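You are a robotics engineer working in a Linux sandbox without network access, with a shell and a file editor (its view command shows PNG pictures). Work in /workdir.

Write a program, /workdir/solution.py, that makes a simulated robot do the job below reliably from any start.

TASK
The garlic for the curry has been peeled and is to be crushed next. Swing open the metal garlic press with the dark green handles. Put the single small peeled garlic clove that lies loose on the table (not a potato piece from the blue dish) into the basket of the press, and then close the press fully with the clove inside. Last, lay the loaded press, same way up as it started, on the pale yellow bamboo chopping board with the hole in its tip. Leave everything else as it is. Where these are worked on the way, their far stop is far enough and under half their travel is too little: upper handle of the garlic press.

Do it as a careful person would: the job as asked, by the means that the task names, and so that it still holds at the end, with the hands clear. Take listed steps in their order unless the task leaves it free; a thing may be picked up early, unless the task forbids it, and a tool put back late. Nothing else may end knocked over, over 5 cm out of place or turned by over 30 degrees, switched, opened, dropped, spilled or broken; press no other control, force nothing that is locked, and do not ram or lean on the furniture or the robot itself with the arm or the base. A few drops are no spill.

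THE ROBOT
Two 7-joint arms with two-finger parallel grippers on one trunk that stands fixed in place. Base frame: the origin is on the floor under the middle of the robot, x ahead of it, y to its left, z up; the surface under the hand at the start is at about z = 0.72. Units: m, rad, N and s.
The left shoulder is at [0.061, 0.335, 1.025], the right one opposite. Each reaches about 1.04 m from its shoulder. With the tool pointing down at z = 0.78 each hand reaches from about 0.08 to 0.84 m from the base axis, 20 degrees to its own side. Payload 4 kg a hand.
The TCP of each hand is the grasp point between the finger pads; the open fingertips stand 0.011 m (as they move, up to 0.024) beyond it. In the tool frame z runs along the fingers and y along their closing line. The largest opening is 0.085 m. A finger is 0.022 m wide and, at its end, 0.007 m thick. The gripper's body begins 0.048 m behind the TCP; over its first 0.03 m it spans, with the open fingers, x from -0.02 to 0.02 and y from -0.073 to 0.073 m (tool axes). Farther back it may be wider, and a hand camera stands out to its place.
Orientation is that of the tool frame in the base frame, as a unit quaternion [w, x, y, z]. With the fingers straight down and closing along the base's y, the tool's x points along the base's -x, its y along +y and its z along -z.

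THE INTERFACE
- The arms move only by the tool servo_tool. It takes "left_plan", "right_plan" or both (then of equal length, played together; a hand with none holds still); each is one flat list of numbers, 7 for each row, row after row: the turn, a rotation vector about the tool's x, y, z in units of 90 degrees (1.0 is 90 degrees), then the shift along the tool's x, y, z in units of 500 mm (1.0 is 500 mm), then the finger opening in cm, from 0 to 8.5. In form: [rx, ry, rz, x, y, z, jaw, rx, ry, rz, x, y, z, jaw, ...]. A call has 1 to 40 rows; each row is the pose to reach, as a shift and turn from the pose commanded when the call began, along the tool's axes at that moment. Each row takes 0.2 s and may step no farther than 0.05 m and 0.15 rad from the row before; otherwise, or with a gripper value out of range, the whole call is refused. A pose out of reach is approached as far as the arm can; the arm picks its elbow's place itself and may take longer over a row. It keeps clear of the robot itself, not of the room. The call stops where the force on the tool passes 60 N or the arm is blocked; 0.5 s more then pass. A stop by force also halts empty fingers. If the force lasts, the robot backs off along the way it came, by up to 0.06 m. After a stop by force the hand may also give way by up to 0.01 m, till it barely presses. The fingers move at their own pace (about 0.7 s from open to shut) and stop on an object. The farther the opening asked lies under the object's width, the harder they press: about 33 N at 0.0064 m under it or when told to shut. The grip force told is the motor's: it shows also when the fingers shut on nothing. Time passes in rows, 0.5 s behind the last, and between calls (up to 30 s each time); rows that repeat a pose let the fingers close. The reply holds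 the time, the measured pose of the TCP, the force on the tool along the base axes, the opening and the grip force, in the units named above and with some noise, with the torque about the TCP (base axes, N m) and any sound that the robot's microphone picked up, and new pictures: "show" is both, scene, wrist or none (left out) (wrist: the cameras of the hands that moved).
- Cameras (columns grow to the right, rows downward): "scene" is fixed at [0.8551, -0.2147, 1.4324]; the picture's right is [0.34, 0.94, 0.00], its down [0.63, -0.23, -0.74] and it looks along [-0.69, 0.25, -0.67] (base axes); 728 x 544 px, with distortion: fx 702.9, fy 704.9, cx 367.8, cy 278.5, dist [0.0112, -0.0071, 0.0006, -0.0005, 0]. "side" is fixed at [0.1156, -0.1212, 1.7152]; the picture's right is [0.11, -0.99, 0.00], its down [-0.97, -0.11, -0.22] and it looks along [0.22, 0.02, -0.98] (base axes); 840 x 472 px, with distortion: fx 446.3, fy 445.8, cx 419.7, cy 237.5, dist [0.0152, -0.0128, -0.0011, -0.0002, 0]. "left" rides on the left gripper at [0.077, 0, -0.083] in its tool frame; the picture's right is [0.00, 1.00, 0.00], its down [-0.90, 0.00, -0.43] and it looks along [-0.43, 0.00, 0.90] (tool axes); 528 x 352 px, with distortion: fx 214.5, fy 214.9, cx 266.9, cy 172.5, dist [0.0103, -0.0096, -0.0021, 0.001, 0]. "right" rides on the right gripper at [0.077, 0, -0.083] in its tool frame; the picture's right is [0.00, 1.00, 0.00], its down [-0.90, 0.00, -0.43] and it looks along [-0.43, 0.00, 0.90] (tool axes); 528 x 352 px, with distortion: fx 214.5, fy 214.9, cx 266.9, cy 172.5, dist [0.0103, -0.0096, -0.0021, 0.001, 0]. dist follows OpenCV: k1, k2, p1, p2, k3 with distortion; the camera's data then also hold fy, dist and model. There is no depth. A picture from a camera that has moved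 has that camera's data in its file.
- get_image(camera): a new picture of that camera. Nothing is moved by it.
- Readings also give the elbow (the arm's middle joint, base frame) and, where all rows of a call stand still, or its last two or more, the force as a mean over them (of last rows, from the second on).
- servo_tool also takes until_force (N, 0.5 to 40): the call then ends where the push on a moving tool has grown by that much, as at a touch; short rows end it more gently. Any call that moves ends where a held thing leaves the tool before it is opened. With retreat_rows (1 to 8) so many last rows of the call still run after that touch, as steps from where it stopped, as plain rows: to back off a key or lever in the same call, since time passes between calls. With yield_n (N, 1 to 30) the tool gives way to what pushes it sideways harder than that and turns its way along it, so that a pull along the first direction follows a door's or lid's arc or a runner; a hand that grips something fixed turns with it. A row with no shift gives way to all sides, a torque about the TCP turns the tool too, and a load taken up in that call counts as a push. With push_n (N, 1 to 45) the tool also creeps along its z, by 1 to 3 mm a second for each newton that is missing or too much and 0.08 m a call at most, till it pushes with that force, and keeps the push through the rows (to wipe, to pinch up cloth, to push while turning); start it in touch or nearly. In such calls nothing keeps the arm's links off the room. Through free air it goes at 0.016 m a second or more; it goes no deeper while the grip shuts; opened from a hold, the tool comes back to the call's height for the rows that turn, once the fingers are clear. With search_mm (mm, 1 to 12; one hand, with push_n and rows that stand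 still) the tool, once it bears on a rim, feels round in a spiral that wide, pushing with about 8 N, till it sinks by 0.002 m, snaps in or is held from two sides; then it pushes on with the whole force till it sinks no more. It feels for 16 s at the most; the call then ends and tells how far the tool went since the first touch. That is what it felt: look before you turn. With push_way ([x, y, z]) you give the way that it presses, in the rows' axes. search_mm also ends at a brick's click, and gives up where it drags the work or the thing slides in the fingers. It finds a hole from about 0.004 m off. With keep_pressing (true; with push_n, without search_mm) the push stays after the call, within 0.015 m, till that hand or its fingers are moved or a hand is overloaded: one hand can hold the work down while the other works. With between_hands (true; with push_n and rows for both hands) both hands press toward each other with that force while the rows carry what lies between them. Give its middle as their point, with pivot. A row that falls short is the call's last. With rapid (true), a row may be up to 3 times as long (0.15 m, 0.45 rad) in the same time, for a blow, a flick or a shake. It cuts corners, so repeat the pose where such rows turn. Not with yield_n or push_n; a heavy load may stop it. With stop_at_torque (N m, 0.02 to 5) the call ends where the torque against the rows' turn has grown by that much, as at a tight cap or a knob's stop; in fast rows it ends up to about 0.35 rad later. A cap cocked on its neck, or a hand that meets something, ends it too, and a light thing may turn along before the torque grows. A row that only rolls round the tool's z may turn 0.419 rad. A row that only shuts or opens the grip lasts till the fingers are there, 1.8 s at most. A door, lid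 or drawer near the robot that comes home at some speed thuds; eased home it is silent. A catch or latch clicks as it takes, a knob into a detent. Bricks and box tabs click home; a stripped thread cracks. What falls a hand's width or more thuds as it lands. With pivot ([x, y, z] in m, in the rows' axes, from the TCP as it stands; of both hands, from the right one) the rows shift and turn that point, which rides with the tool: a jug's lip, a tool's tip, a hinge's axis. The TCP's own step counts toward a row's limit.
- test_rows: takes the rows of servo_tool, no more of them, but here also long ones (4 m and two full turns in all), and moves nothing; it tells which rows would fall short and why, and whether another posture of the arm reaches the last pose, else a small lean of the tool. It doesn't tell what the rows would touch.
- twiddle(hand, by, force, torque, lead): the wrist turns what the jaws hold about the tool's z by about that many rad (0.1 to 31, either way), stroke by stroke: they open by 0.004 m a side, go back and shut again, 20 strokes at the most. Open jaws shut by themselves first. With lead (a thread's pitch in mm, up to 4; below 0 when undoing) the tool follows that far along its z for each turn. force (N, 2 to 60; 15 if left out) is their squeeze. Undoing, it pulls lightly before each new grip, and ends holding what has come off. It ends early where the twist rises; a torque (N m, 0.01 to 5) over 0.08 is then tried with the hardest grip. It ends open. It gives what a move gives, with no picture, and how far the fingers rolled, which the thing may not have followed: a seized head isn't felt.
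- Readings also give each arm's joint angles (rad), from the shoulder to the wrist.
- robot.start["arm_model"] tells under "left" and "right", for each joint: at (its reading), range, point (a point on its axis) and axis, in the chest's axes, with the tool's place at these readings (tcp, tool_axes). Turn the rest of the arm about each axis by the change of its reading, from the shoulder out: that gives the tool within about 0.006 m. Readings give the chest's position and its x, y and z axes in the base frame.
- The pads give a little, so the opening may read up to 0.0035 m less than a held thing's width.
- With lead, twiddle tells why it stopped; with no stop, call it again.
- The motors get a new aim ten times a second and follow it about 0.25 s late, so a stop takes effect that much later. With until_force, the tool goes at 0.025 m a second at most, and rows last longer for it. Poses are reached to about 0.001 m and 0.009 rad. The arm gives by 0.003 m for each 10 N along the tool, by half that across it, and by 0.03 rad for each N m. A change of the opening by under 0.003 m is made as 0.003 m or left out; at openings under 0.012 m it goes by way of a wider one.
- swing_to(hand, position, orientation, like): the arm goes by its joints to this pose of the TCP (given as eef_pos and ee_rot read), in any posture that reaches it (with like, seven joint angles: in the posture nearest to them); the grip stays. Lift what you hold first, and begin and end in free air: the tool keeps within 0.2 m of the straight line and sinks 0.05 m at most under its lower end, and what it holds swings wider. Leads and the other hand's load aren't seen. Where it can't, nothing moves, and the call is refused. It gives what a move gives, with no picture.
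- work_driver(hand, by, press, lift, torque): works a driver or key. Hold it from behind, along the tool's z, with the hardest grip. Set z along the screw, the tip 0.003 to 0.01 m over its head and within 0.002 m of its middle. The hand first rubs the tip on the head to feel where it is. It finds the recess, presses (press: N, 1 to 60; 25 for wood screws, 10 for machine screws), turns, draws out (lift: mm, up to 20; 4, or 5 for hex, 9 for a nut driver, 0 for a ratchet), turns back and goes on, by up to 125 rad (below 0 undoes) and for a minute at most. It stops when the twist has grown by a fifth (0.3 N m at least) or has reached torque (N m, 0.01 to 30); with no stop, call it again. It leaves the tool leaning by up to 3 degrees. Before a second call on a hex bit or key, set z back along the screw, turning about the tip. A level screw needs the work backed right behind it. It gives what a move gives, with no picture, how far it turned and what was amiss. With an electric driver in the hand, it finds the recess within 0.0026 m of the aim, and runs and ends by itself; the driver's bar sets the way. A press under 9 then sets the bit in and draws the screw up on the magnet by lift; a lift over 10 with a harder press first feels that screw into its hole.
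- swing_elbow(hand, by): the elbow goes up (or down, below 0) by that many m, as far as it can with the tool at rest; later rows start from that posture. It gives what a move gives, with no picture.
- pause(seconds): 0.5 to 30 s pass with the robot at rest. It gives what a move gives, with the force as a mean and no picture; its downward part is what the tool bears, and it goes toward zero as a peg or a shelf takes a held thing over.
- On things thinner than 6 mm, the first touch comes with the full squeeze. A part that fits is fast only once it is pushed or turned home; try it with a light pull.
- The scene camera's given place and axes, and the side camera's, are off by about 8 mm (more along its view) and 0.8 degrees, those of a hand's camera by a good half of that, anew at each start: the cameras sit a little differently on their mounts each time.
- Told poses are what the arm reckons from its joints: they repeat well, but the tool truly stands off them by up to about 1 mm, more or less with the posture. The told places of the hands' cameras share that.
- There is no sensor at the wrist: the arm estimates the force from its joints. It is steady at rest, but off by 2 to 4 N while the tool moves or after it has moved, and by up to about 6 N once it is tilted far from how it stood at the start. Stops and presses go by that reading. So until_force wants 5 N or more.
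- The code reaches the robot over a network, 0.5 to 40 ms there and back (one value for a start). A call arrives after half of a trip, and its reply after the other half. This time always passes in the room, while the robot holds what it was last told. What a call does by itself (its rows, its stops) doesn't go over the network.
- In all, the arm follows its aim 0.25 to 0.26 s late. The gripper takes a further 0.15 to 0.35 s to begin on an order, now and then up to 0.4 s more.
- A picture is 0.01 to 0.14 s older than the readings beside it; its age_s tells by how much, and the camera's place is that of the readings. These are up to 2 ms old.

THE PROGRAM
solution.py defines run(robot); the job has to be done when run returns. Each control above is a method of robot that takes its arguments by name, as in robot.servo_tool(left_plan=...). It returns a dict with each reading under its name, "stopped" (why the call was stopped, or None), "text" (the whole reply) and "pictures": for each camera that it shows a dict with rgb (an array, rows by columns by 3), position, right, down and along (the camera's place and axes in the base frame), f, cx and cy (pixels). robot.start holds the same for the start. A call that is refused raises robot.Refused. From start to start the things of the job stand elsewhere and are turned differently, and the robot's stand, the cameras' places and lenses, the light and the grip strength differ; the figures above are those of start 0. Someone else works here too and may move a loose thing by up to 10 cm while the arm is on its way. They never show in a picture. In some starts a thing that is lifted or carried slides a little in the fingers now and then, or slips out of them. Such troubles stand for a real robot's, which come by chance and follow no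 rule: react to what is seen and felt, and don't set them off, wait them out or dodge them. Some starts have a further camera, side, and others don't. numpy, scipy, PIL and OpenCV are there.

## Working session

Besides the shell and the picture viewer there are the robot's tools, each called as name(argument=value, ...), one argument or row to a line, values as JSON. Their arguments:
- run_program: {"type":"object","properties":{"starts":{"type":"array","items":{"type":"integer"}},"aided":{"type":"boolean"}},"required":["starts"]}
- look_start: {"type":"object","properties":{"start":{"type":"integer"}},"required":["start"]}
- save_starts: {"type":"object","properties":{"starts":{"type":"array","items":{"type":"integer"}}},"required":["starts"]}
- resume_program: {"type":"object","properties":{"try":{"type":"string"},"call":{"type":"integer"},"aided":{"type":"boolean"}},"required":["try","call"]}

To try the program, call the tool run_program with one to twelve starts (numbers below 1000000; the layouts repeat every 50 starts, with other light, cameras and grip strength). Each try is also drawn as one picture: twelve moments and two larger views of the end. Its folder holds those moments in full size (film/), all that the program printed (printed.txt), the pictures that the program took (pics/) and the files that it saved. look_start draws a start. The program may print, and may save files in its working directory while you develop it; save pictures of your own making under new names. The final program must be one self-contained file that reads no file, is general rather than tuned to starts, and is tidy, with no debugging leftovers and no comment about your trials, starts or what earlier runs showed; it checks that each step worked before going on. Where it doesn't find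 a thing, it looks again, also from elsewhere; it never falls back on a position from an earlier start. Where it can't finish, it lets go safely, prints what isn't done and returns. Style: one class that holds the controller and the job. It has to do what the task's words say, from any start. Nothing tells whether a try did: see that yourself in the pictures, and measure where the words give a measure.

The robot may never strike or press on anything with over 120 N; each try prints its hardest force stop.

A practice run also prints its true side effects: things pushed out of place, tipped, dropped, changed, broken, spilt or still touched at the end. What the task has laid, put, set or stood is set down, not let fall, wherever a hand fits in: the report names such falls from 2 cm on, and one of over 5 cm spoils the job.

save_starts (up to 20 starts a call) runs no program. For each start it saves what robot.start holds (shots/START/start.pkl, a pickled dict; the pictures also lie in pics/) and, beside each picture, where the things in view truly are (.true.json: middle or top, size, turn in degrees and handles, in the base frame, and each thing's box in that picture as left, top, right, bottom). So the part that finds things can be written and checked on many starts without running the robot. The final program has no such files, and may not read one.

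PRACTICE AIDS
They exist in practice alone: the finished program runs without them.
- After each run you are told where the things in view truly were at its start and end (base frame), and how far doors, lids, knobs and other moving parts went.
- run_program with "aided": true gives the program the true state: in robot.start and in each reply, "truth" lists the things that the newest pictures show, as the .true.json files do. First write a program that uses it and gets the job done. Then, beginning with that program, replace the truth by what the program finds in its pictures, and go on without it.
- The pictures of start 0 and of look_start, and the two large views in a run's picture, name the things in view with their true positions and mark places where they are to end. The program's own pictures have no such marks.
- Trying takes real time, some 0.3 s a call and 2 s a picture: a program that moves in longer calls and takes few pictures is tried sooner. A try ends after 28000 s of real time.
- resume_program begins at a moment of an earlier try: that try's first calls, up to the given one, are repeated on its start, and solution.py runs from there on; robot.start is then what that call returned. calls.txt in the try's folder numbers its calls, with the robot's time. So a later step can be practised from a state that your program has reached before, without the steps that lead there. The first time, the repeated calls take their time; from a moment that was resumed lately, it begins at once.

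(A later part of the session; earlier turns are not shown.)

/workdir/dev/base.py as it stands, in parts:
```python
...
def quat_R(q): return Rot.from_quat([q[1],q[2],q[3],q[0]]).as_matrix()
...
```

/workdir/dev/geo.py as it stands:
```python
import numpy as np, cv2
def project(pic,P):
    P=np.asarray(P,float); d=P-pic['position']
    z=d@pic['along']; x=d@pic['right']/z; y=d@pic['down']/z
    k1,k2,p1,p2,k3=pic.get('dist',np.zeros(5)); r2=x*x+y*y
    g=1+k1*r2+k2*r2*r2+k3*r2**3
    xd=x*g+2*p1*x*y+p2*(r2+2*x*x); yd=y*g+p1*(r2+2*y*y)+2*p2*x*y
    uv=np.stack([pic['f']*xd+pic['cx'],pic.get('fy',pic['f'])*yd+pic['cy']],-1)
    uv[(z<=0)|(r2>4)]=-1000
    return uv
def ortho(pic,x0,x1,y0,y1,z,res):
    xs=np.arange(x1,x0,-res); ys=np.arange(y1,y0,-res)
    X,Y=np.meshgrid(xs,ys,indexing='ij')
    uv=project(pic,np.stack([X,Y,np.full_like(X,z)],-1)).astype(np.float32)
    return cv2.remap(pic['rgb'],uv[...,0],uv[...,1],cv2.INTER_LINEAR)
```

View /tmp/m.png

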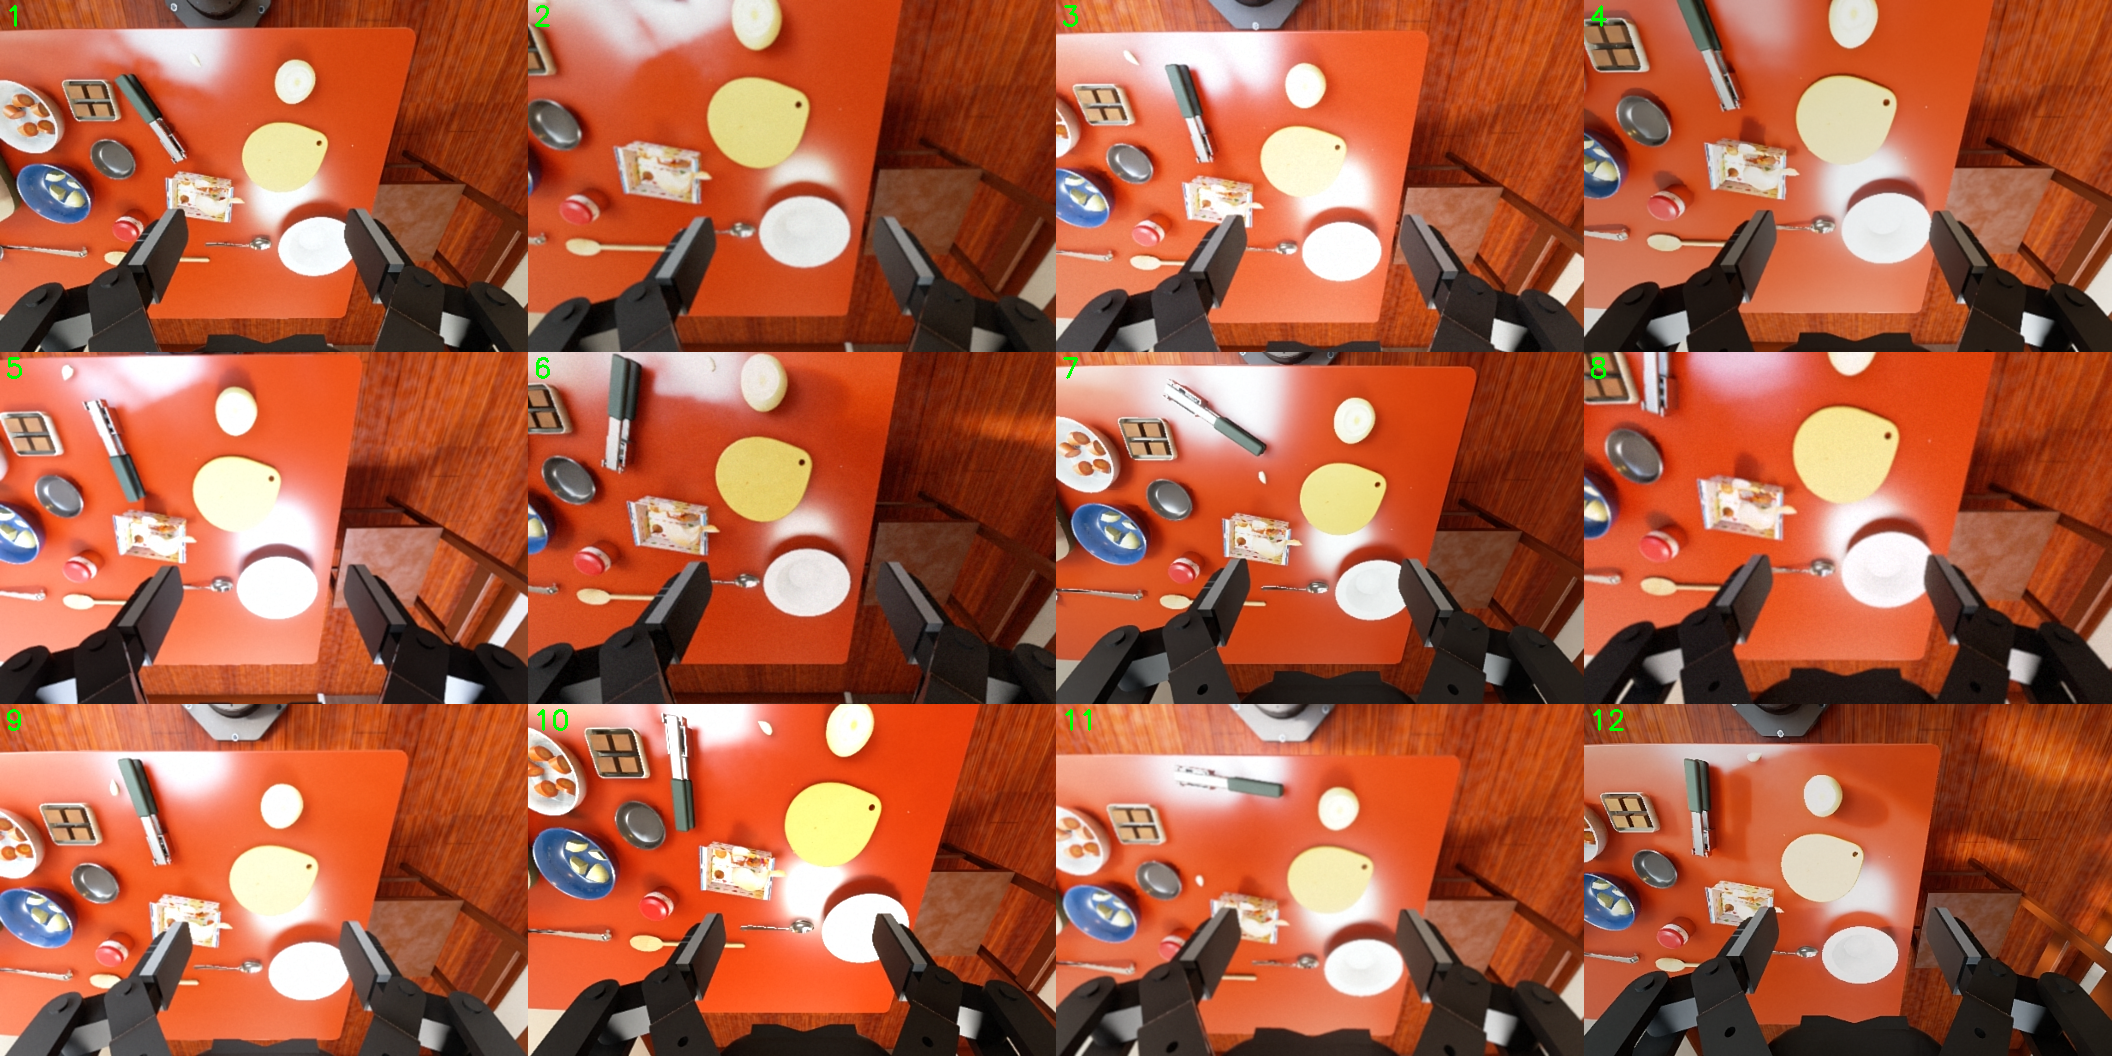

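```bash
cd /workdir; cat > dev/fing0.py <<'E'
import sys; sys.path.insert(0,'dev')
from base import *; from geo import *; import pickle
np.set_printoptions(precision=4,suppress=True,linewidth=200)
L=pickle.load(open('runs/005_start0/log.pkl','rb'))
for s in L:
    if 'left' in s.get('pictures',{}):
        h='left';p=s['pictures'][h]; R=quat_R(s[h+'_ee_rot']); t=np.array(s[h+'_eef_pos'])
        print(R.T@(p['position']-t),R.T@p['along'],R.T@p['right'],p['age_s'])
ims=[]
for n in (1,10,8,7):
    s=pickle.load(open(f'shots/{n}/start.pkl','rb')); p=dict(s['pictures']['left'])
    p.update(position=np.array([.0767,0,-.0827]),right=np.array([0,1.,0]),down=np.array([-.9026,0,-.4305]),along=np.array([-.4305,0,.9026]))
    k=3; im=(255*(p['rgb'][...,::-1]/255.)**0.6).astype('u1'); im=cv2.resize(im,None,fx=k,fy=k,interpolation=cv2.INTER_CUBIC)
    for sg in(-1,1):
        for x in(-.011,.011):
            for y in(.0425,.0495):
                for z in(.011,-.0265):
                    q=(project(p,[x,sg*y,z])+.5)*k-.5; cv2.circle(im,tuple(int(a) for a in q),2,(0,255,0),-1)
    ims.append(im[190*k:,60*k:480*k])
cv2.imwrite('/tmp/t.png',np.vstack(ims[:3]))
E
python3 dev/fing0.py
```

```text
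[ 0.0759  0.0009 -0.0825] [-0.43    0.0001  0.9029] [0.0011 0.9999 0.0005] 0.037
[ 0.0758  0.0009 -0.0832] [-0.4295 -0.0017  0.903 ] [-0.0001  1.      0.0018] 0.017
[ 0.0759  0.0009 -0.0832] [-0.4297 -0.0007  0.903 ] [0.0004 1.     0.001 ] 0.041
[ 0.0758  0.001  -0.0832] [-0.4298 -0.001   0.903 ] [0.0001 0.9999 0.001 ] 0.048
[ 0.0759  0.0006 -0.0825] [-0.4301 -0.0005  0.9028] [0.0009 1.     0.001 ] 0.041
[ 0.0757  0.0009 -0.0827] [-0.4301 -0.0004  0.9027] [0.0007 1.     0.0009] 0.04
[ 0.0757  0.0009 -0.0828] [-0.4302 -0.0004  0.9027] [0.0009 1.     0.0009] 0.033
```

View /tmp/t.png

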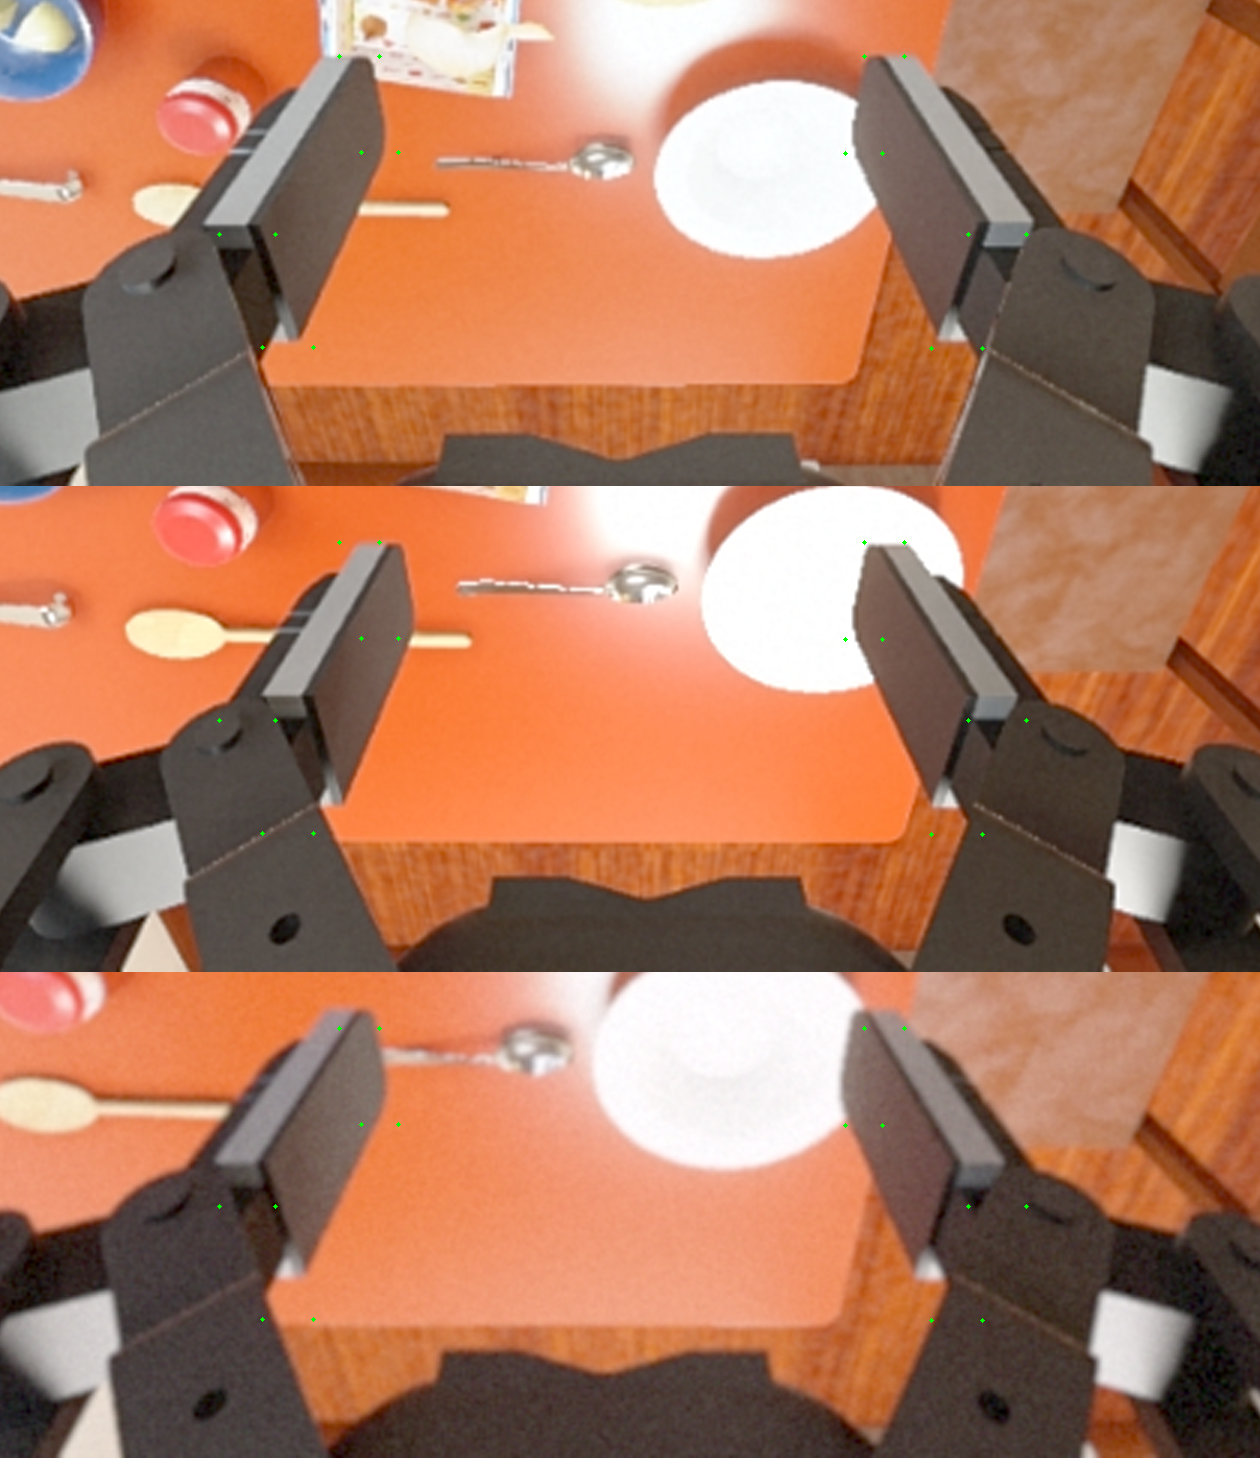

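```bash
cd /workdir; cat > dev/edge.py <<'E'
import numpy as np, cv2
from scipy.spatial.transform import Rotation as Rot
from scipy.ndimage import map_coordinates
from geo import project
from base import quat_R
MOUNT_P=np.array([.0768,0,-.0827]); 
MOUNT_R=np.array([[0,1.,0],[-.9026,0,-.4305],[-.4305,0,.9026]]).T
def cam(pic,p,R):
    c=dict(pic); c.update(position=p,right=R[:,0],down=R[:,1],along=R[:,2]); return c
def mount(x): return MOUNT_P+MOUNT_R@x[:3]*1e-3, MOUNT_R@Rot.from_rotvec(x[3:6]*1e-2).as_matrix()
def tip_reach(w):
    c=lambda w:np.sqrt(.05715**2-(w/2-.0053)**2)
    return .011+c(w)-c(.085)
def seg(a,b,n):
    a,b=np.array(a,float),np.array(b,float); t=np.linspace(0,1,n)[:,None]
    return a+(b-a)*t, np.tile((b-a)/np.linalg.norm(b-a),(n,1))
def finger_model(w=.085,m=np.zeros(6)):
    m=m*1e-3
    y0=w/2+m[0]; y1=w/2+.0075+m[1]; zt=tip_reach(w)+m[2]; xh=.011+m[3]; xl=-.011+m[4]; zb=zt+m[5]
    P=[];T=[];S=[]
    for s in(-1,1):
        for a,b,n in [((xh,y1-.001,zt),(xh,y0+.002,zt),8),((.007,y0,zb),(-.007,y0,zb),10),((xl,y0,zt-.006),(xl,y0,zt-.032),14),((xh,y1,zt-.008),(xh,y1,zt-.001),8)]:
            p,t=seg(a,b,n); P.append(p*[1,s,1]); T.append(t*[1,s,1]); S.append(np.full(n,-s))
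    return np.vstack(P),np.vstack(T),np.concatenate(S)
def normals(c,P,T,S):
    uv=project(c,P); d=project(c,P+T*1e-4)-uv; d/=np.linalg.norm(d,axis=-1,keepdims=True)+1e-12
    return uv,np.stack([d[...,1],-d[...,0]],-1)*S[...,None]
def samp(I,uv): return map_coordinates(I,[uv[...,1],uv[...,0]],order=1,mode='nearest')
def find_edges(I,uv,n,reach):
    s=np.arange(-reach,reach+.01,.25)
    pts=uv[:,None]+n[:,None]*s[None,:,None]
    g=samp(I,pts+n[:,None]*.75)-samp(I,pts-n[:,None]*.75)
    k=g.argmax(1); top=g[np.arange(len(g)),k]
    w=np.clip(g-.6*top[:,None],0,None)*(np.abs(s[None]-s[k][:,None])<2)
    off=(w*s).sum(1)/(w.sum(1)+1e-9)
    return off,top*((k>0)&(k<len(s)-1))
def calibrate(pic,I,w=.085,m=np.zeros(6),dbg=False):
    from scipy.optimize import least_squares
    P,T,S=finger_model(w,m)
    c0=cam(pic,*mount(np.zeros(6))); _,n=normals(c0,P,T,S)
    g=np.stack(np.meshgrid(np.arange(-10,10.1,1),np.arange(-10,10.1,1),np.arange(-18,18.1,2),indexing='ij'),-1).reshape(-1,3)
    uv=project(c0,P[None]-(g@MOUNT_R.T*1e-3)[:,None])
    sc=np.clip(samp(I,uv+2*n)-samp(I,uv-2*n),-20,60).mean(1)
    x=np.r_[g[sc.argmax()],0,0,0]
    for reach in(3,2,2):
        uv,n=normals(cam(pic,*mount(x)),P,T,S); off,st=find_edges(I,uv,n,reach)
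        tgt=uv+n*off[:,None]; wt=np.clip(st/25,0,1)
        f=lambda x:np.r_[wt*((project(cam(pic,*mount(x)),P)-tgt)*n).sum(1)/.5,x[:3]/6,x[3:]/.25]
        x=least_squares(f,x,loss='soft_l1').x
    r=((project(cam(pic,*mount(x)),P)-tgt)*n).sum(1)
    return x,r,wt,tgt,n
def red(pic): return cv2.GaussianBlur(pic['rgb'][...,0].astype('f4'),(0,0),.7)
E
cat > dev/fing1.py <<'E'
import sys; sys.path.insert(0,'dev')
from edge import *; import pickle
np.set_printoptions(precision=2,suppress=True,linewidth=200)
X=[];RR=[]
for n in range(40):
    s=pickle.load(open(f'shots/{n}/start.pkl','rb'))
    for h in('left','right'):
        p=s['pictures'][h]; x,r,wt,_,_=calibrate(p,red(p)); X.append(x)
        rr=[np.median(a) for a in np.split(r,np.cumsum([8,10,14,8]*2)[:-1])]; RR.append(rr)
        if n<8 or np.median(abs(r))>.4: print(n,h,x,'res',np.median(abs(r)).round(2),wt.mean().round(2),np.array(rr))
X=np.array(X);print(X.mean(0),np.median(X,0),X.std(0),abs(X).max(0)); print(np.median(RR,0),np.std(RR,0))
E
python3 dev/fing1.py
```

```text
0 left [ 5.3   5.61 -8.19  6.46  0.29  1.1 ] res 0.48 0.99 [ 0.45 -0.42  0.9  -0.04  0.26 -0.64  1.11  0.27]
0 right [-2.56  5.97 -0.42  7.35  0.    0.29] res 0.55 1.0 [ 0.71 -0.49  0.94  0.19  0.59 -0.9   0.93 -0.09]
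1 left [0.61 7.36 1.74 5.8  0.01 0.17] res 0.58 0.94 [ 0.48 -0.55  0.92  0.28  0.42 -0.68  1.03  0.  ]
1 right [ 1.21  5.93 -7.27  6.34 -0.11 -0.51] res 0.58 0.95 [ 1.33 -0.6   0.89  0.23  0.36 -0.5   0.66  0.12]
2 left [  8.13  -8.37 -17.3   -0.03   0.13   0.14] res 0.5 0.57 [-0.2   0.06 -0.08 -1.7  -0.6  -0.    1.41  0.2 ]
2 right [ 1.53  6.87 -0.72  6.19  0.09  0.01] res 0.62 0.89 [ 1.64 -0.28  0.74  0.63  0.53 -0.72  0.78  0.07]
3 left [ 0.2   3.05 -0.07  4.77 -0.12  0.31] res 0.63 0.88 [ 0.8  -0.64  1.04  0.15  0.82 -0.3   0.54  0.67]
3 right [ 4.29 -1.69 11.28  1.36  1.53 -0.2 ] res 0.73 0.75 [-0.75 -2.8   0.01  1.99  0.59 -0.7   1.14  0.38]
4 left [-0.73  5.31 -0.44  4.99 -0.07 -0.12] res 0.57 1.0 [ 0.38 -0.68  0.85  0.06  0.69 -0.67  0.67 -0.07]
4 right [ 2.67  5.17  3.93  5.05 -0.02 -0.08] res 0.73 1.0 [ 0.9  -0.93  0.82 -0.12  0.59 -0.8   0.77 -0.01]
5 left [2.   5.77 5.22 5.9  0.12 0.58] res 0.72 1.0 [ 0.96 -0.75  0.81  0.02  0.49 -0.98  0.85 -0.04]
5 right [ 0.65  9.36  4.96  7.19  0.1  -0.29] res 0.51 0.98 [ 0.35 -0.67  1.05 -0.15  0.74 -0.55  1.12  0.12]
6 left [  8.66  -5.78 -13.53  -0.01  -0.08  -2.11] res 0.62 0.52 [-1.43 -0.09  0.16  2.06  0.65  0.18  0.88 -0.13]
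6 right [-2.11  4.28 -4.77  4.83  0.05 -0.01] res 0.53 0.85 [ 1.46 -0.22  0.6   1.33  0.62 -0.44  0.8   0.2 ]
7 left [-0.57  7.12 -4.23  5.12 -0.01 -0.09] res 0.51 0.93 [ 0.39 -0.39  0.93  0.31  0.61 -0.63  0.85  0.02]
7 right [-1.62  4.77  4.74  6.52  0.18  0.08] res 0.64 0.88 [ 1.25 -0.15  0.7   0.67  1.09 -0.64  0.84  0.04]
8 left [ 1.71 10.52 -1.63  6.17  0.01 -0.05] res 0.51 1.0 [ 0.55 -0.7   0.93 -0.07  0.41 -0.54  0.57  0.08]
8 right [-3.29  3.35 -9.74  5.67 -0.08 -0.06] res 0.63 0.96 [ 0.41 -0.82  0.77 -0.05  0.52 -0.66  0.75  0.03]
9 left [ 1.12 -3.63 -3.7   0.38  0.06  0.02] res 0.86 0.88 [ 2.01 -0.69  0.35 -0.93  1.18 -0.36  1.21  1.62]
9 right [ 1.39  7.17  1.92  4.39  0.14 -0.92] res 0.62 0.89 [ 1.75 -0.27  0.65  0.35  0.98 -0.6   0.93  0.12]
10 left [-2.13  6.38 -5.75  6.   -0.   -0.06] res 0.51 1.0 [ 0.32 -0.54  0.76  0.05  0.48 -0.53  0.93  0.1 ]
10 right [-1.66  5.34 -2.34  6.1  -0.06 -0.8 ] res 0.63 0.98 [ 1.19 -0.49  0.77  0.29  0.79 -0.66  0.83  0.04]
11 left [ 2.59 10.09  1.03  6.39 -0.   -0.82] res 0.4 0.99 [ 0.38 -0.5   0.85  0.03  0.53 -0.4   0.69  0.01]
11 right [-0.01  7.25 -2.89  3.1   0.2  -1.26] res 0.62 0.81 [ 0.27 -0.28  0.36  0.44  0.92 -0.61  0.82  0.31]
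12 left [-0.34  6.87 -3.86  2.91 -0.26  0.3 ] res 0.53 0.77 [ 0.68 -0.47  0.92  0.35 -0.08 -0.42  0.4  -1.35]
13 left [ 6.34  2.41 -4.29  5.35 -0.01  0.17] res 0.6 1.0 [ 0.81 -0.66  0.85  0.07  0.27 -0.53  1.12  0.11]
13 right [ 2.65 11.19 -1.89  6.4  -0.04 -0.03] res 0.52 0.99 [ 0.73 -0.67  0.89  0.04  0.37 -0.46  0.68  0.04]
14 left [-3.52  3.61 -1.94  5.25 -0.07  0.78] res 0.61 0.9 [ 0.57 -0.55  0.89  0.21  1.31 -0.52  0.65  0.02]
14 right [-2.96 -0.46 -0.87  0.85  3.23 -2.11] res 0.67 0.84 [-0.44  0.27 -0.05 -0.    1.48 -0.29  0.91  1.2 ]
15 left [-1.42  6.21  2.71  6.25  0.07  0.07] res 0.69 0.89 [ 0.58 -0.66  0.87  0.07  0.51 -0.64  0.76  0.77]
15 right [-1.04  1.62 -2.43  7.66 -0.08 -0.31] res 0.53 0.94 [ 0.66 -0.56  0.87  0.29  0.53 -0.5   0.87  0.12]
16 left [  6.35  -3.26 -12.2   -0.1    0.2    0.03] res 0.62 0.59 [-0.62  0.23 -0.18 -1.84 -1.7   0.06  0.71 -0.15]
16 right [-2.46  4.89  2.21  5.88  0.21 -0.26] res 0.51 0.88 [ 0.02 -0.24  0.52  0.16  1.01 -0.58  1.01  0.29]
17 left [ 2.91 -7.12 -4.75  0.03 -0.03 -0.17] res 0.71 0.46 [ 0.47 -0.15  0.13  1.39 -0.25 -0.97  0.01 -0.04]
18 left [ 2.02 -3.53 -1.57  0.08 -0.02 -2.24] res 0.41 0.8 [ 2.14 -0.26  0.2   0.07  0.41 -0.33  1.8   0.03]
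19 left [ 5.95 -2.94  7.74  0.14 -1.88 -0.5 ] res 0.61 0.65 [ 0.93 -0.45  0.72  0.26 -0.26  0.14  1.88  0.49]
19 right [-0.69  3.57 -5.12  1.74  0.44 -1.29] res 0.54 0.81 [-0.21 -0.17  0.27 -0.21  0.88 -0.62  1.27  0.39]
20 left [ 1.76  6.84 -2.72  6.29  0.01  0.95] res 0.52 0.91 [ 0.81 -0.48  0.9   0.11  1.22 -0.37  0.88  0.24]
20 right [-1.32  1.59  1.52  6.    0.05  0.24] res 0.5 0.99 [ 0.46 -0.49  0.97  0.23  0.46 -0.66  0.75  0.12]
21 left [ 2.29  5.42  9.7   6.04  0.15 -0.25] res 0.68 0.91 [ 1.74 -0.29  0.81  0.04  0.88 -0.65  1.03  0.11]
21 right [ 1.53  6.32 -6.36  5.56  0.17  0.56] res 0.46 1.0 [ 0.52 -0.48  0.74 -0.    0.34 -0.6   0.88  0.17]
22 left [ 0.24  7.16  3.33  6.09 -0.04 -0.25] res 0.68 1.0 [ 0.5  -0.83  0.81 -0.06  0.82 -0.76  0.69  0.02]
22 right [-1.34  4.69  1.6   7.05  0.16  0.65] res 0.58 0.95 [ 0.53 -0.56  0.9  -0.2   0.43 -0.74  0.9   0.11]
23 left [ 4.04  3.26  2.05  3.66 -0.48  0.18] res 0.56 0.83 [ 1.31 -0.49  1.17  0.37  1.82 -0.16  0.39 -0.05]
23 right [-4.09  5.89  0.39  3.57  0.19 -0.47] res 0.55 0.83 [-1.21 -0.15  0.39  1.25  1.27 -0.54  1.05  0.16]
24 right [ 1.62 -1.21  1.97  0.86  0.58 -0.13] res 0.91 0.81 [ 1.04 -0.19  0.23  1.07  0.99 -0.89  1.05  0.93]
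25 left [ 2.97  1.96  5.82  1.83  0.1  -0.07] res 0.48 0.76 [-0.35 -0.06  0.38  2.49  2.14 -0.19  0.49  2.31]
25 right [ 1.09  7.62  3.05  2.76  1.81 -2.59] res 0.54 0.82 [ 0.73 -0.18  0.23  0.23  0.76 -0.51  1.08  0.4 ]
26 left [-0.97  6.29  0.07  5.54 -0.04  0.16] res 0.65 0.94 [ 0.65 -0.69  0.88  0.19  0.93 -0.99  0.73 -0.26]
26 right [2.04 2.44 0.82 5.92 0.06 0.2 ] res 0.65 1.0 [ 0.78 -0.8   0.83  0.    0.39 -0.79  0.84  0.08]
27 left [ 0.23  8.61 -9.58  5.44 -0.05  0.33] res 0.54 0.92 [ 0.45 -0.35  0.9   0.75  0.41 -0.33  0.93  0.21]
27 right [-1.75  3.65 -0.88  5.43 -0.06 -0.83] res 0.64 0.95 [ 1.24 -0.48  0.76  0.08  0.71 -0.7   0.87  0.05]
28 left [-3.05  5.83  0.97  4.54 -0.19  0.26] res 0.69 0.87 [ 0.8  -0.68  0.88  0.13  1.24 -0.32  0.63  0.81]
29 left [-2.44  6.07 -3.09  6.61  0.02 -0.33] res 0.45 1.0 [ 0.22 -0.4   0.86  0.19  0.87 -0.64  0.71  0.02]
29 right [ 5.49  6.95 -3.81  5.05  0.27 -0.02] res 0.58 1.0 [ 0.84 -0.51  0.83 -0.08  0.65 -0.56  0.99  0.22]
30 right [ 4.12  4.35 -2.97  6.75  0.09  0.1 ] res 0.58 0.92 [ 0.84 -0.25  1.03  0.33  0.35 -0.6   0.89  0.13]
31 right [-4.3   7.31  5.42  5.23  0.12 -0.6 ] res 0.59 0.82 [-0.03 -0.18  0.53  0.66  1.04 -0.68  0.97  0.16]
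32 left [4.44 7.23 2.75 6.25 0.07 0.26] res 0.66 0.98 [ 0.92 -0.66  0.82 -0.09  0.24 -1.03  0.8   0.1 ]
32 right [ 0.33  9.27  0.6   6.7   0.07 -1.22] res 0.47 0.89 [ 1.52 -0.13  0.73  0.4   0.68 -0.46  0.86  0.12]
33 left [ 3.33  8.2  -4.83  5.63  0.02  0.27] res 0.57 1.0 [ 0.8  -0.72  0.75 -0.    0.22 -0.53  1.02  0.09]
33 right [ 0.46  3.21  1.55  5.35  0.03 -0.25] res 0.7 1.0 [ 0.47 -0.84  0.79 -0.08  0.81 -0.73  0.89  0.08]
34 left [  0.2    4.31 -10.96   2.53  -0.17   1.52] res 0.55 0.92 [ 0.67 -0.48  1.35  0.43 -0.05 -0.14  0.37  0.25]
34 right [-3.06  2.92 -3.21  5.6   0.02 -0.04] res 0.55 1.0 [ 0.26 -0.56  0.84  0.07  0.69 -0.89  0.84  0.04]
35 left [ 0.65 -3.67 -1.66  4.37 -0.01  0.27] res 0.83 0.82 [ 0.75 -0.8   0.83  0.16  0.49 -0.8   0.59  1.9 ]
35 right [-0.42 10.53 -5.16  5.83  0.1  -0.52] res 0.41 0.92 [ 1.12 -0.25  0.65  0.17  0.58 -0.42  0.97  0.24]
36 left [ 1.32  2.77 -7.25  7.04 -0.    0.09] res 0.55 1.0 [ 0.51 -0.69  0.96  0.1   0.4  -0.74  0.63 -0.01]
36 right [-1.3   3.1   0.05  4.89  0.04  0.01] res 0.64 0.99 [ 0.41 -0.93  0.82  0.01  0.64 -0.89  0.8  -0.01]
37 left [ -1.62  10.22 -11.98   6.3   -0.07  -0.03] res 0.55 0.92 [ 0.33 -0.47  0.94  0.72  0.91 -0.38  0.89  0.18]
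37 right [-0.79  4.01  3.37  3.97  1.18 -0.41] res 0.7 0.83 [ 1.42 -0.18  0.39  1.91  1.29 -0.56  1.15  0.26]
38 left [-3.41  8.86  3.12  5.81 -0.16  0.02] res 0.67 1.0 [ 0.54 -0.69  0.82  0.11  0.79 -0.88  0.61 -0.26]
38 right [-2.79  9.12  5.59  4.83  0.03  0.14] res 0.73 1.0 [ 0.63 -0.8   0.69 -0.04  0.86 -0.94  0.86 -0.05]
39 left [ 2.96  8.46 -6.22  4.13 -0.04 -0.59] res 0.54 0.95 [ 0.47 -0.62  0.95  0.06  0.48 -1.35  0.55  0.15]
39 right [-2.75  5.69  3.08  4.96 -0.19 -0.19] res 0.7 1.0 [ 0.51 -0.86  0.86  0.06  0.78 -0.71  0.77 -0.13]
[ 0.53  4.05 -1.69  4.29  0.1  -0.2 ] [ 0.24  5.03 -0.94  5.24  0.02 -0.04] [2.86 4.33 5.52 2.41 0.52 0.84] [ 8.66 11.19 17.3   7.66  3.23  4.36]
[ 0.61 -0.48  0.81  0.12  0.64 -0.57  0.84  0.1 ] [0.64 0.38 0.34 0.7  0.66 0.3  0.38 0.53]
```

```bash
cd /workdir; python3 - <<'E'
import re
s=open('dev/edge.py').read()
s=s.replace("""        f=lambda x:np.r_[wt*((project(cam(pic,*mount(x)),P)-tgt)*n).sum(1)/.5,x[:3]/6,x[3:]/.25]
        x=least_squares(f,x,loss='soft_l1').x""","""        soft=lambda r:r/(1+r*r)**.3
        f=lambda x:np.r_[wt*soft(((project(cam(pic,*mount(x)),P)-tgt)*n).sum(1)/.5)*.5,x[:3]/5,x[3:]/.5]
        x=least_squares(f,x).x""")
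s=s.replace("def red(pic): return cv2.GaussianBlur(pic['rgb'][...,0].astype('f4'),(0,0),.7)","def red(pic):\n    a=pic['rgb'].astype('f4'); return cv2.GaussianBlur(a[...,0]+.7*(a[...,0]-a[...,2]),(0,0),.7)")
open('dev/edge.py','w').write(s)
E
cat > dev/fing2.py <<'E'
import sys; sys.path.insert(0,'dev')
from edge import *; import pickle
np.set_printoptions(precision=2,suppress=True,linewidth=200)
ims=[]
for n in (10,4,36):
    s=pickle.load(open(f'shots/{n}/start.pkl','rb')); p=s['pictures']['left']
    x,r,wt,tgt,_=calibrate(p,red(p)); print(x); c=cam(p,*mount(x))
    k=6; im=(255*(p['rgb'][...,::-1]/255.)**0.6).astype('u1'); im=cv2.resize(im,None,fx=k,fy=k,interpolation=cv2.INTER_CUBIC)
    P,T,S=finger_model()
    box=[[x_,sg*y,z] for sg in(-1,1) for x_ in(-.011,.011) for y in(.0425,.05) for z in(.011,-.0265)]
    for Q,col in((project(c,P),(0,255,0)),(tgt,(255,0,0)),(project(c,box),(0,255,255))):
        for q in Q: cv2.circle(im,tuple(int(a) for a in (q+.5)*k-.5),2,col,-1)
    ims.append(np.hstack([im[198*k:315*k,120*k:210*k],im[198*k:315*k,330*k:420*k]]))
cv2.imwrite('/tmp/t.png',np.vstack(ims[:2]))
E
python3 dev/fing2.py
```

```text
[-1.79 -0.67 -4.23  0.06 -0.17 -0.16]
[-0.81 -0.19  1.03  0.16 -0.01 -0.1 ]
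[ 0.93 -5.54 -5.15  0.12  0.15  0.14]
```

View /tmp/t.png

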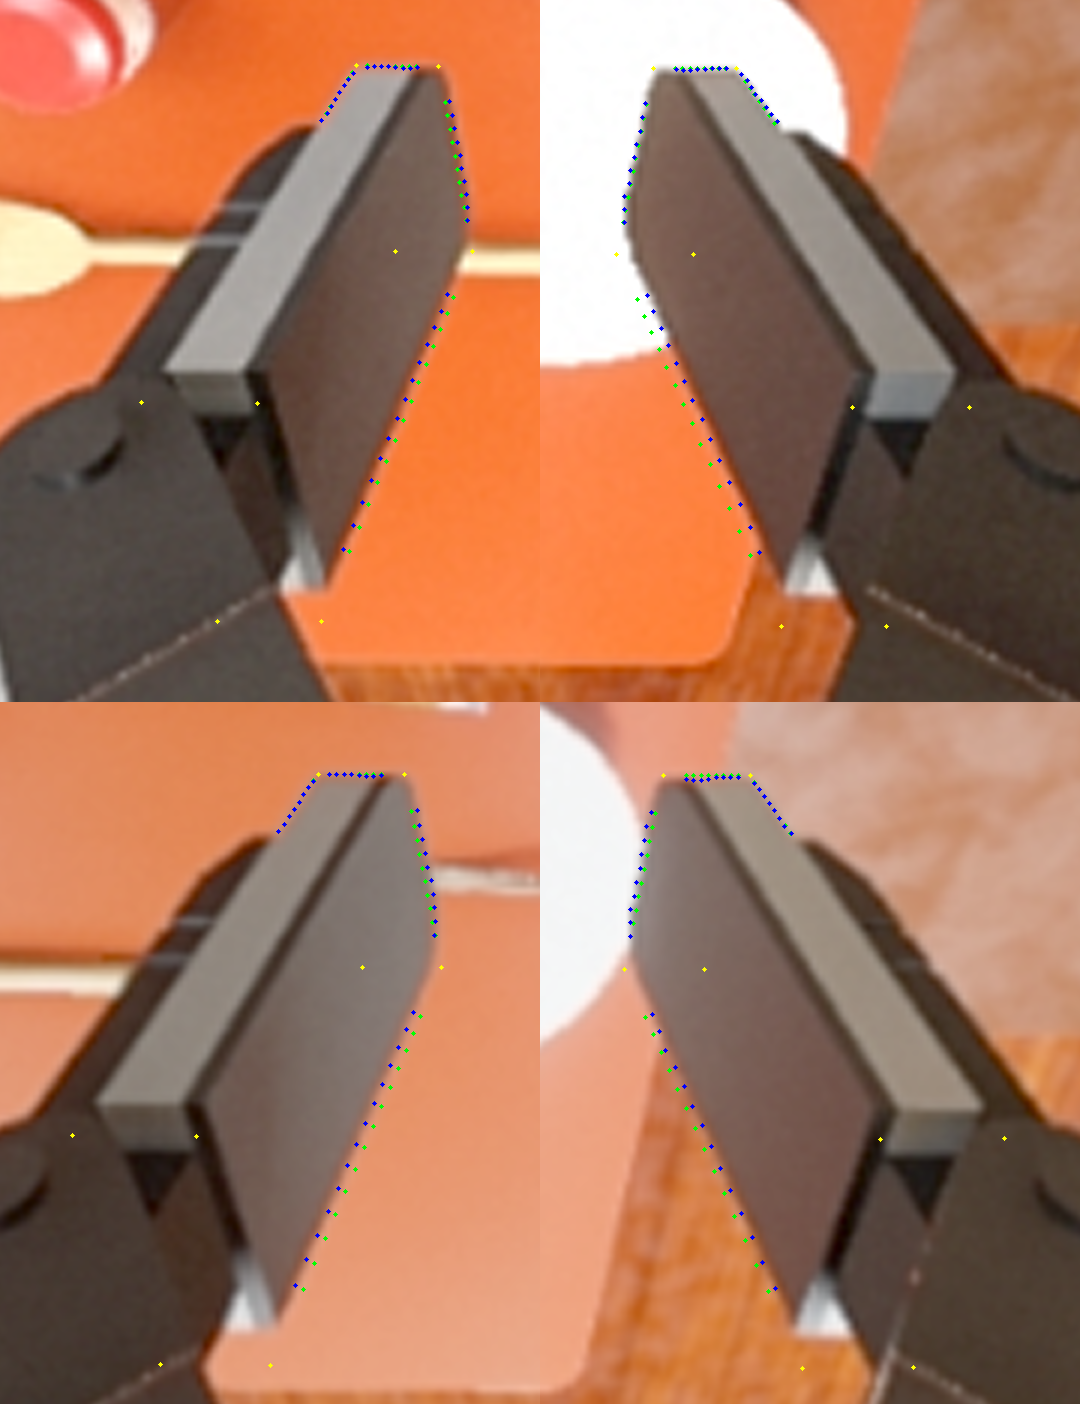

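```bash
cd /workdir; cat > dev/fing1.py <<'E'
import sys; sys.path.insert(0,'dev')
from edge import *; import pickle
np.set_printoptions(precision=2,suppress=True,linewidth=200)
D=[]
for n in range(40):
    s=pickle.load(open(f'shots/{n}/start.pkl','rb'))
    for h in('left','right'): D.append((n,h,s['pictures'][h],s[h+'_gripper_width']))
print(set(d[3] for d in D))
for m in ([0,0,0,0,1.2,0],[0,-.5,0,0,1.5,0]):
    X=[];RR=[];Q=[]
    for n,h,p,w in D:
        x,r,wt,_,_=calibrate(p,red(p),.0853,np.array(m,float)); X.append(x)
        rr=[np.median(a) for a in np.split(r,np.cumsum([8,10,14,8]*2)[:-1])]; RR.append(rr); Q.append((abs(r)<.6).mean())
    X=np.array(X);print(m,'mean',X.mean(0),'sd',X.std(0),'max',abs(X).max(0)); print('  ',np.median(RR,0),np.std(RR,0),np.sort(Q)[:8],np.median(Q))
E
python3 dev/fing1.py
```

```text
{0.0853, 0.085, 0.0851, 0.0852}
[0, 0, 0, 0, 1.2, 0] mean [ 0.35 -0.54  0.01  0.13  0.01 -0.03] sd [2.43 2.69 5.07 0.06 0.09 0.17] max [ 6.14  8.43 12.62  0.26  0.3   0.59]
   [ 0.42 -0.73  0.24  0.03  0.4  -0.67  0.3   0.02] [0.6  0.41 0.14 0.44 0.63 0.42 0.26 0.49] [0.56 0.57 0.57 0.61 0.62 0.62 0.62 0.62] 0.7375
[0, -0.5, 0, 0, 1.5, 0] mean [ 0.34 -0.67  0.18 -0.01  0.01 -0.03] sd [2.38 2.68 4.79 0.05 0.09 0.19] max [ 6.06  8.64 10.71  0.14  0.34  0.61]
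   [ 0.42 -0.67  0.02 -0.71  0.5  -0.71  0.03 -0.62] [0.59 0.37 0.06 0.45 0.57 0.45 0.07 0.53] [0.49 0.53 0.54 0.55 0.55 0.56 0.56 0.56] 0.6625
```

```bash
cd /workdir; sed -i 's/for m in (\[0,0,0,0,1.2,0\],\[0,-.5,0,0,1.5,0\])/for m in ([-.4,0,0,0,2,0],[0,0,0,-.5,1.5,1],[-.2,0.2,0,-.5,1.8,.5])/' dev/fing1.py; python3 dev/fing1.py
```

```text
{0.0853, 0.085, 0.0851, 0.0852}
[-0.4, 0, 0, 0, 2, 0] mean [ 0.34 -0.66  0.48  0.14  0.01 -0.02] sd [2.4  2.67 5.03 0.07 0.12 0.29] max [ 6.18  8.47 12.17  0.29  0.37  0.72]
   [ 0.22 -0.32  0.22  0.08  0.2  -0.29  0.25  0.09] [0.42 0.19 0.18 0.39 0.37 0.33 0.19 0.61] [0.62 0.65 0.65 0.66 0.68 0.71 0.72 0.74] 0.90625
[0, 0, 0, -0.5, 1.5, 1] mean [ 0.33 -0.69  0.34 -0.08  0.03  0.02] sd [2.42 2.67 5.12 0.07 0.15 0.34] max [ 6.16  8.53 11.9   0.21  0.52  0.87]
   [ 0.01 -0.03 -0.13 -0.33 -0.02 -0.02 -0.1  -0.3 ] [0.33 0.13 0.21 0.41 0.31 0.17 0.15 0.56] [0.53 0.64 0.7  0.71 0.71 0.72 0.74 0.76] 0.925
[-0.2, 0.2, 0, -0.5, 1.8, 0.5] mean [ 0.33 -0.6   0.27 -0.    0.03  0.02] sd [2.4  2.66 5.11 0.07 0.15 0.34] max [ 6.14  8.42 12.23  0.2   0.51  0.87]
   [ 0.01 -0.03 -0.02 -0.09 -0.02 -0.04  0.01 -0.05] [0.33 0.11 0.17 0.42 0.31 0.19 0.15 0.61] [0.56 0.66 0.69 0.69 0.72 0.75 0.78 0.79] 0.95625
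```

```bash
cd /workdir; sed -i 's/^    m=m\*1e-3/    m=(m+np.array([-.2,0.2,0,-.5,1.8,.5]))*1e-3/' dev/edge.py; cat > dev/meas.py <<'E'
import sys; sys.path.insert(0,'dev')
from edge import *; import pickle
np.set_printoptions(precision=2,suppress=True,linewidth=200)
def views(run,h='left'):
    L=pickle.load(open(f'runs/{run}/log.pkl','rb')); out=[]
    for s in L:
        if h in s.get('pictures',{}): out.append(s)
    return out
def calib(vs,h='left'):
    X=[calibrate(s['pictures'][h],red(s['pictures'][h]),s[h+'_gripper_width'])[0] for s in vs if s[h+'_gripper_width']>.08]
    print(np.array(X)); return np.median(X,0)
def world(s,x,h='left'):
    p=s['pictures'][h]; Rt=np.stack([p['right'],p['down'],p['along']],1)@MOUNT_R.T
    mp,mR=mount(x); return cam(p,np.array(s[h+'_eef_pos'])+Rt@mp,Rt@mR)
def frame(s):
    T={t['name']:t for t in s['truth']}; H=T['upper handle of the garlic press']; o=np.array(H['pivot']); o[2]=.72
    u=np.array(H['handles'][0])-o; u[2]=0; u/=np.linalg.norm(u)
    if abs(H['now'])>5: a=np.radians(T['garlic press']['yaw']); u=np.array([np.cos(a),np.sin(a),0])
    return o,u,np.cross([0,0,1],u)
def rect(c,o,a,b,ar,br,k=7):
    A,B=np.meshgrid(np.arange(ar[0],ar[1],1/k),np.arange(br[1],br[0],-1/k))
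    uv=project(c,o+A[...,None]*a*1e-3+B[...,None]*b*1e-3).astype('f4')
    im=cv2.remap(c['rgb'],uv[...,0],uv[...,1],cv2.INTER_CUBIC)[...,::-1].copy()
    for i in range(-200,200,10):
        for j in range(-200,200,10):
            q=(int((i-ar[0])*k),int((br[1]-j)*k)); cv2.circle(im,q,1 if i%50 or j else 3,(0,255,0),-1)
    return im
if __name__=='__main__':
    Z=np.array([0,0,1.]); ims=[]
    vs=views('003_start0'); x=calib(vs)
    for i in (1,2,3):
        o,u,v=frame(vs[i]); ims.append(rect(world(vs[i],x),o+Z*.039,u,v,(-20,190),(-22,22)))
    vs=views('004_start0'); x=calib(vs)
    for i in (0,1):
        o,u,v=frame(vs[i]); ims.append(rect(world(vs[i],x),o+v*.012,u,Z,(-20,190),(-5,48)))
    cv2.imwrite('/tmp/t.png',np.vstack(ims))
E
python3 dev/meas.py
```

```text
[[ 5.13 -1.69 -6.89  0.04  0.4   0.82]
 [ 4.99 -1.73 -6.69  0.02  0.5   0.84]
 [ 5.   -1.69 -6.74  0.01  0.47  0.83]
 [ 5.03 -1.65 -6.66  0.06  0.47  0.94]
 [ 5.04 -1.62 -6.65  0.06  0.47  0.95]
 [ 5.09 -1.53 -6.79  0.01  0.38  0.69]]
[[ 4.99 -1.7  -6.47  0.05  0.47  0.9 ]
 [ 4.64 -2.12 -5.43  0.    0.26  0.16]
 [ 5.08 -1.69 -7.25 -0.04  0.28  0.42]]
```

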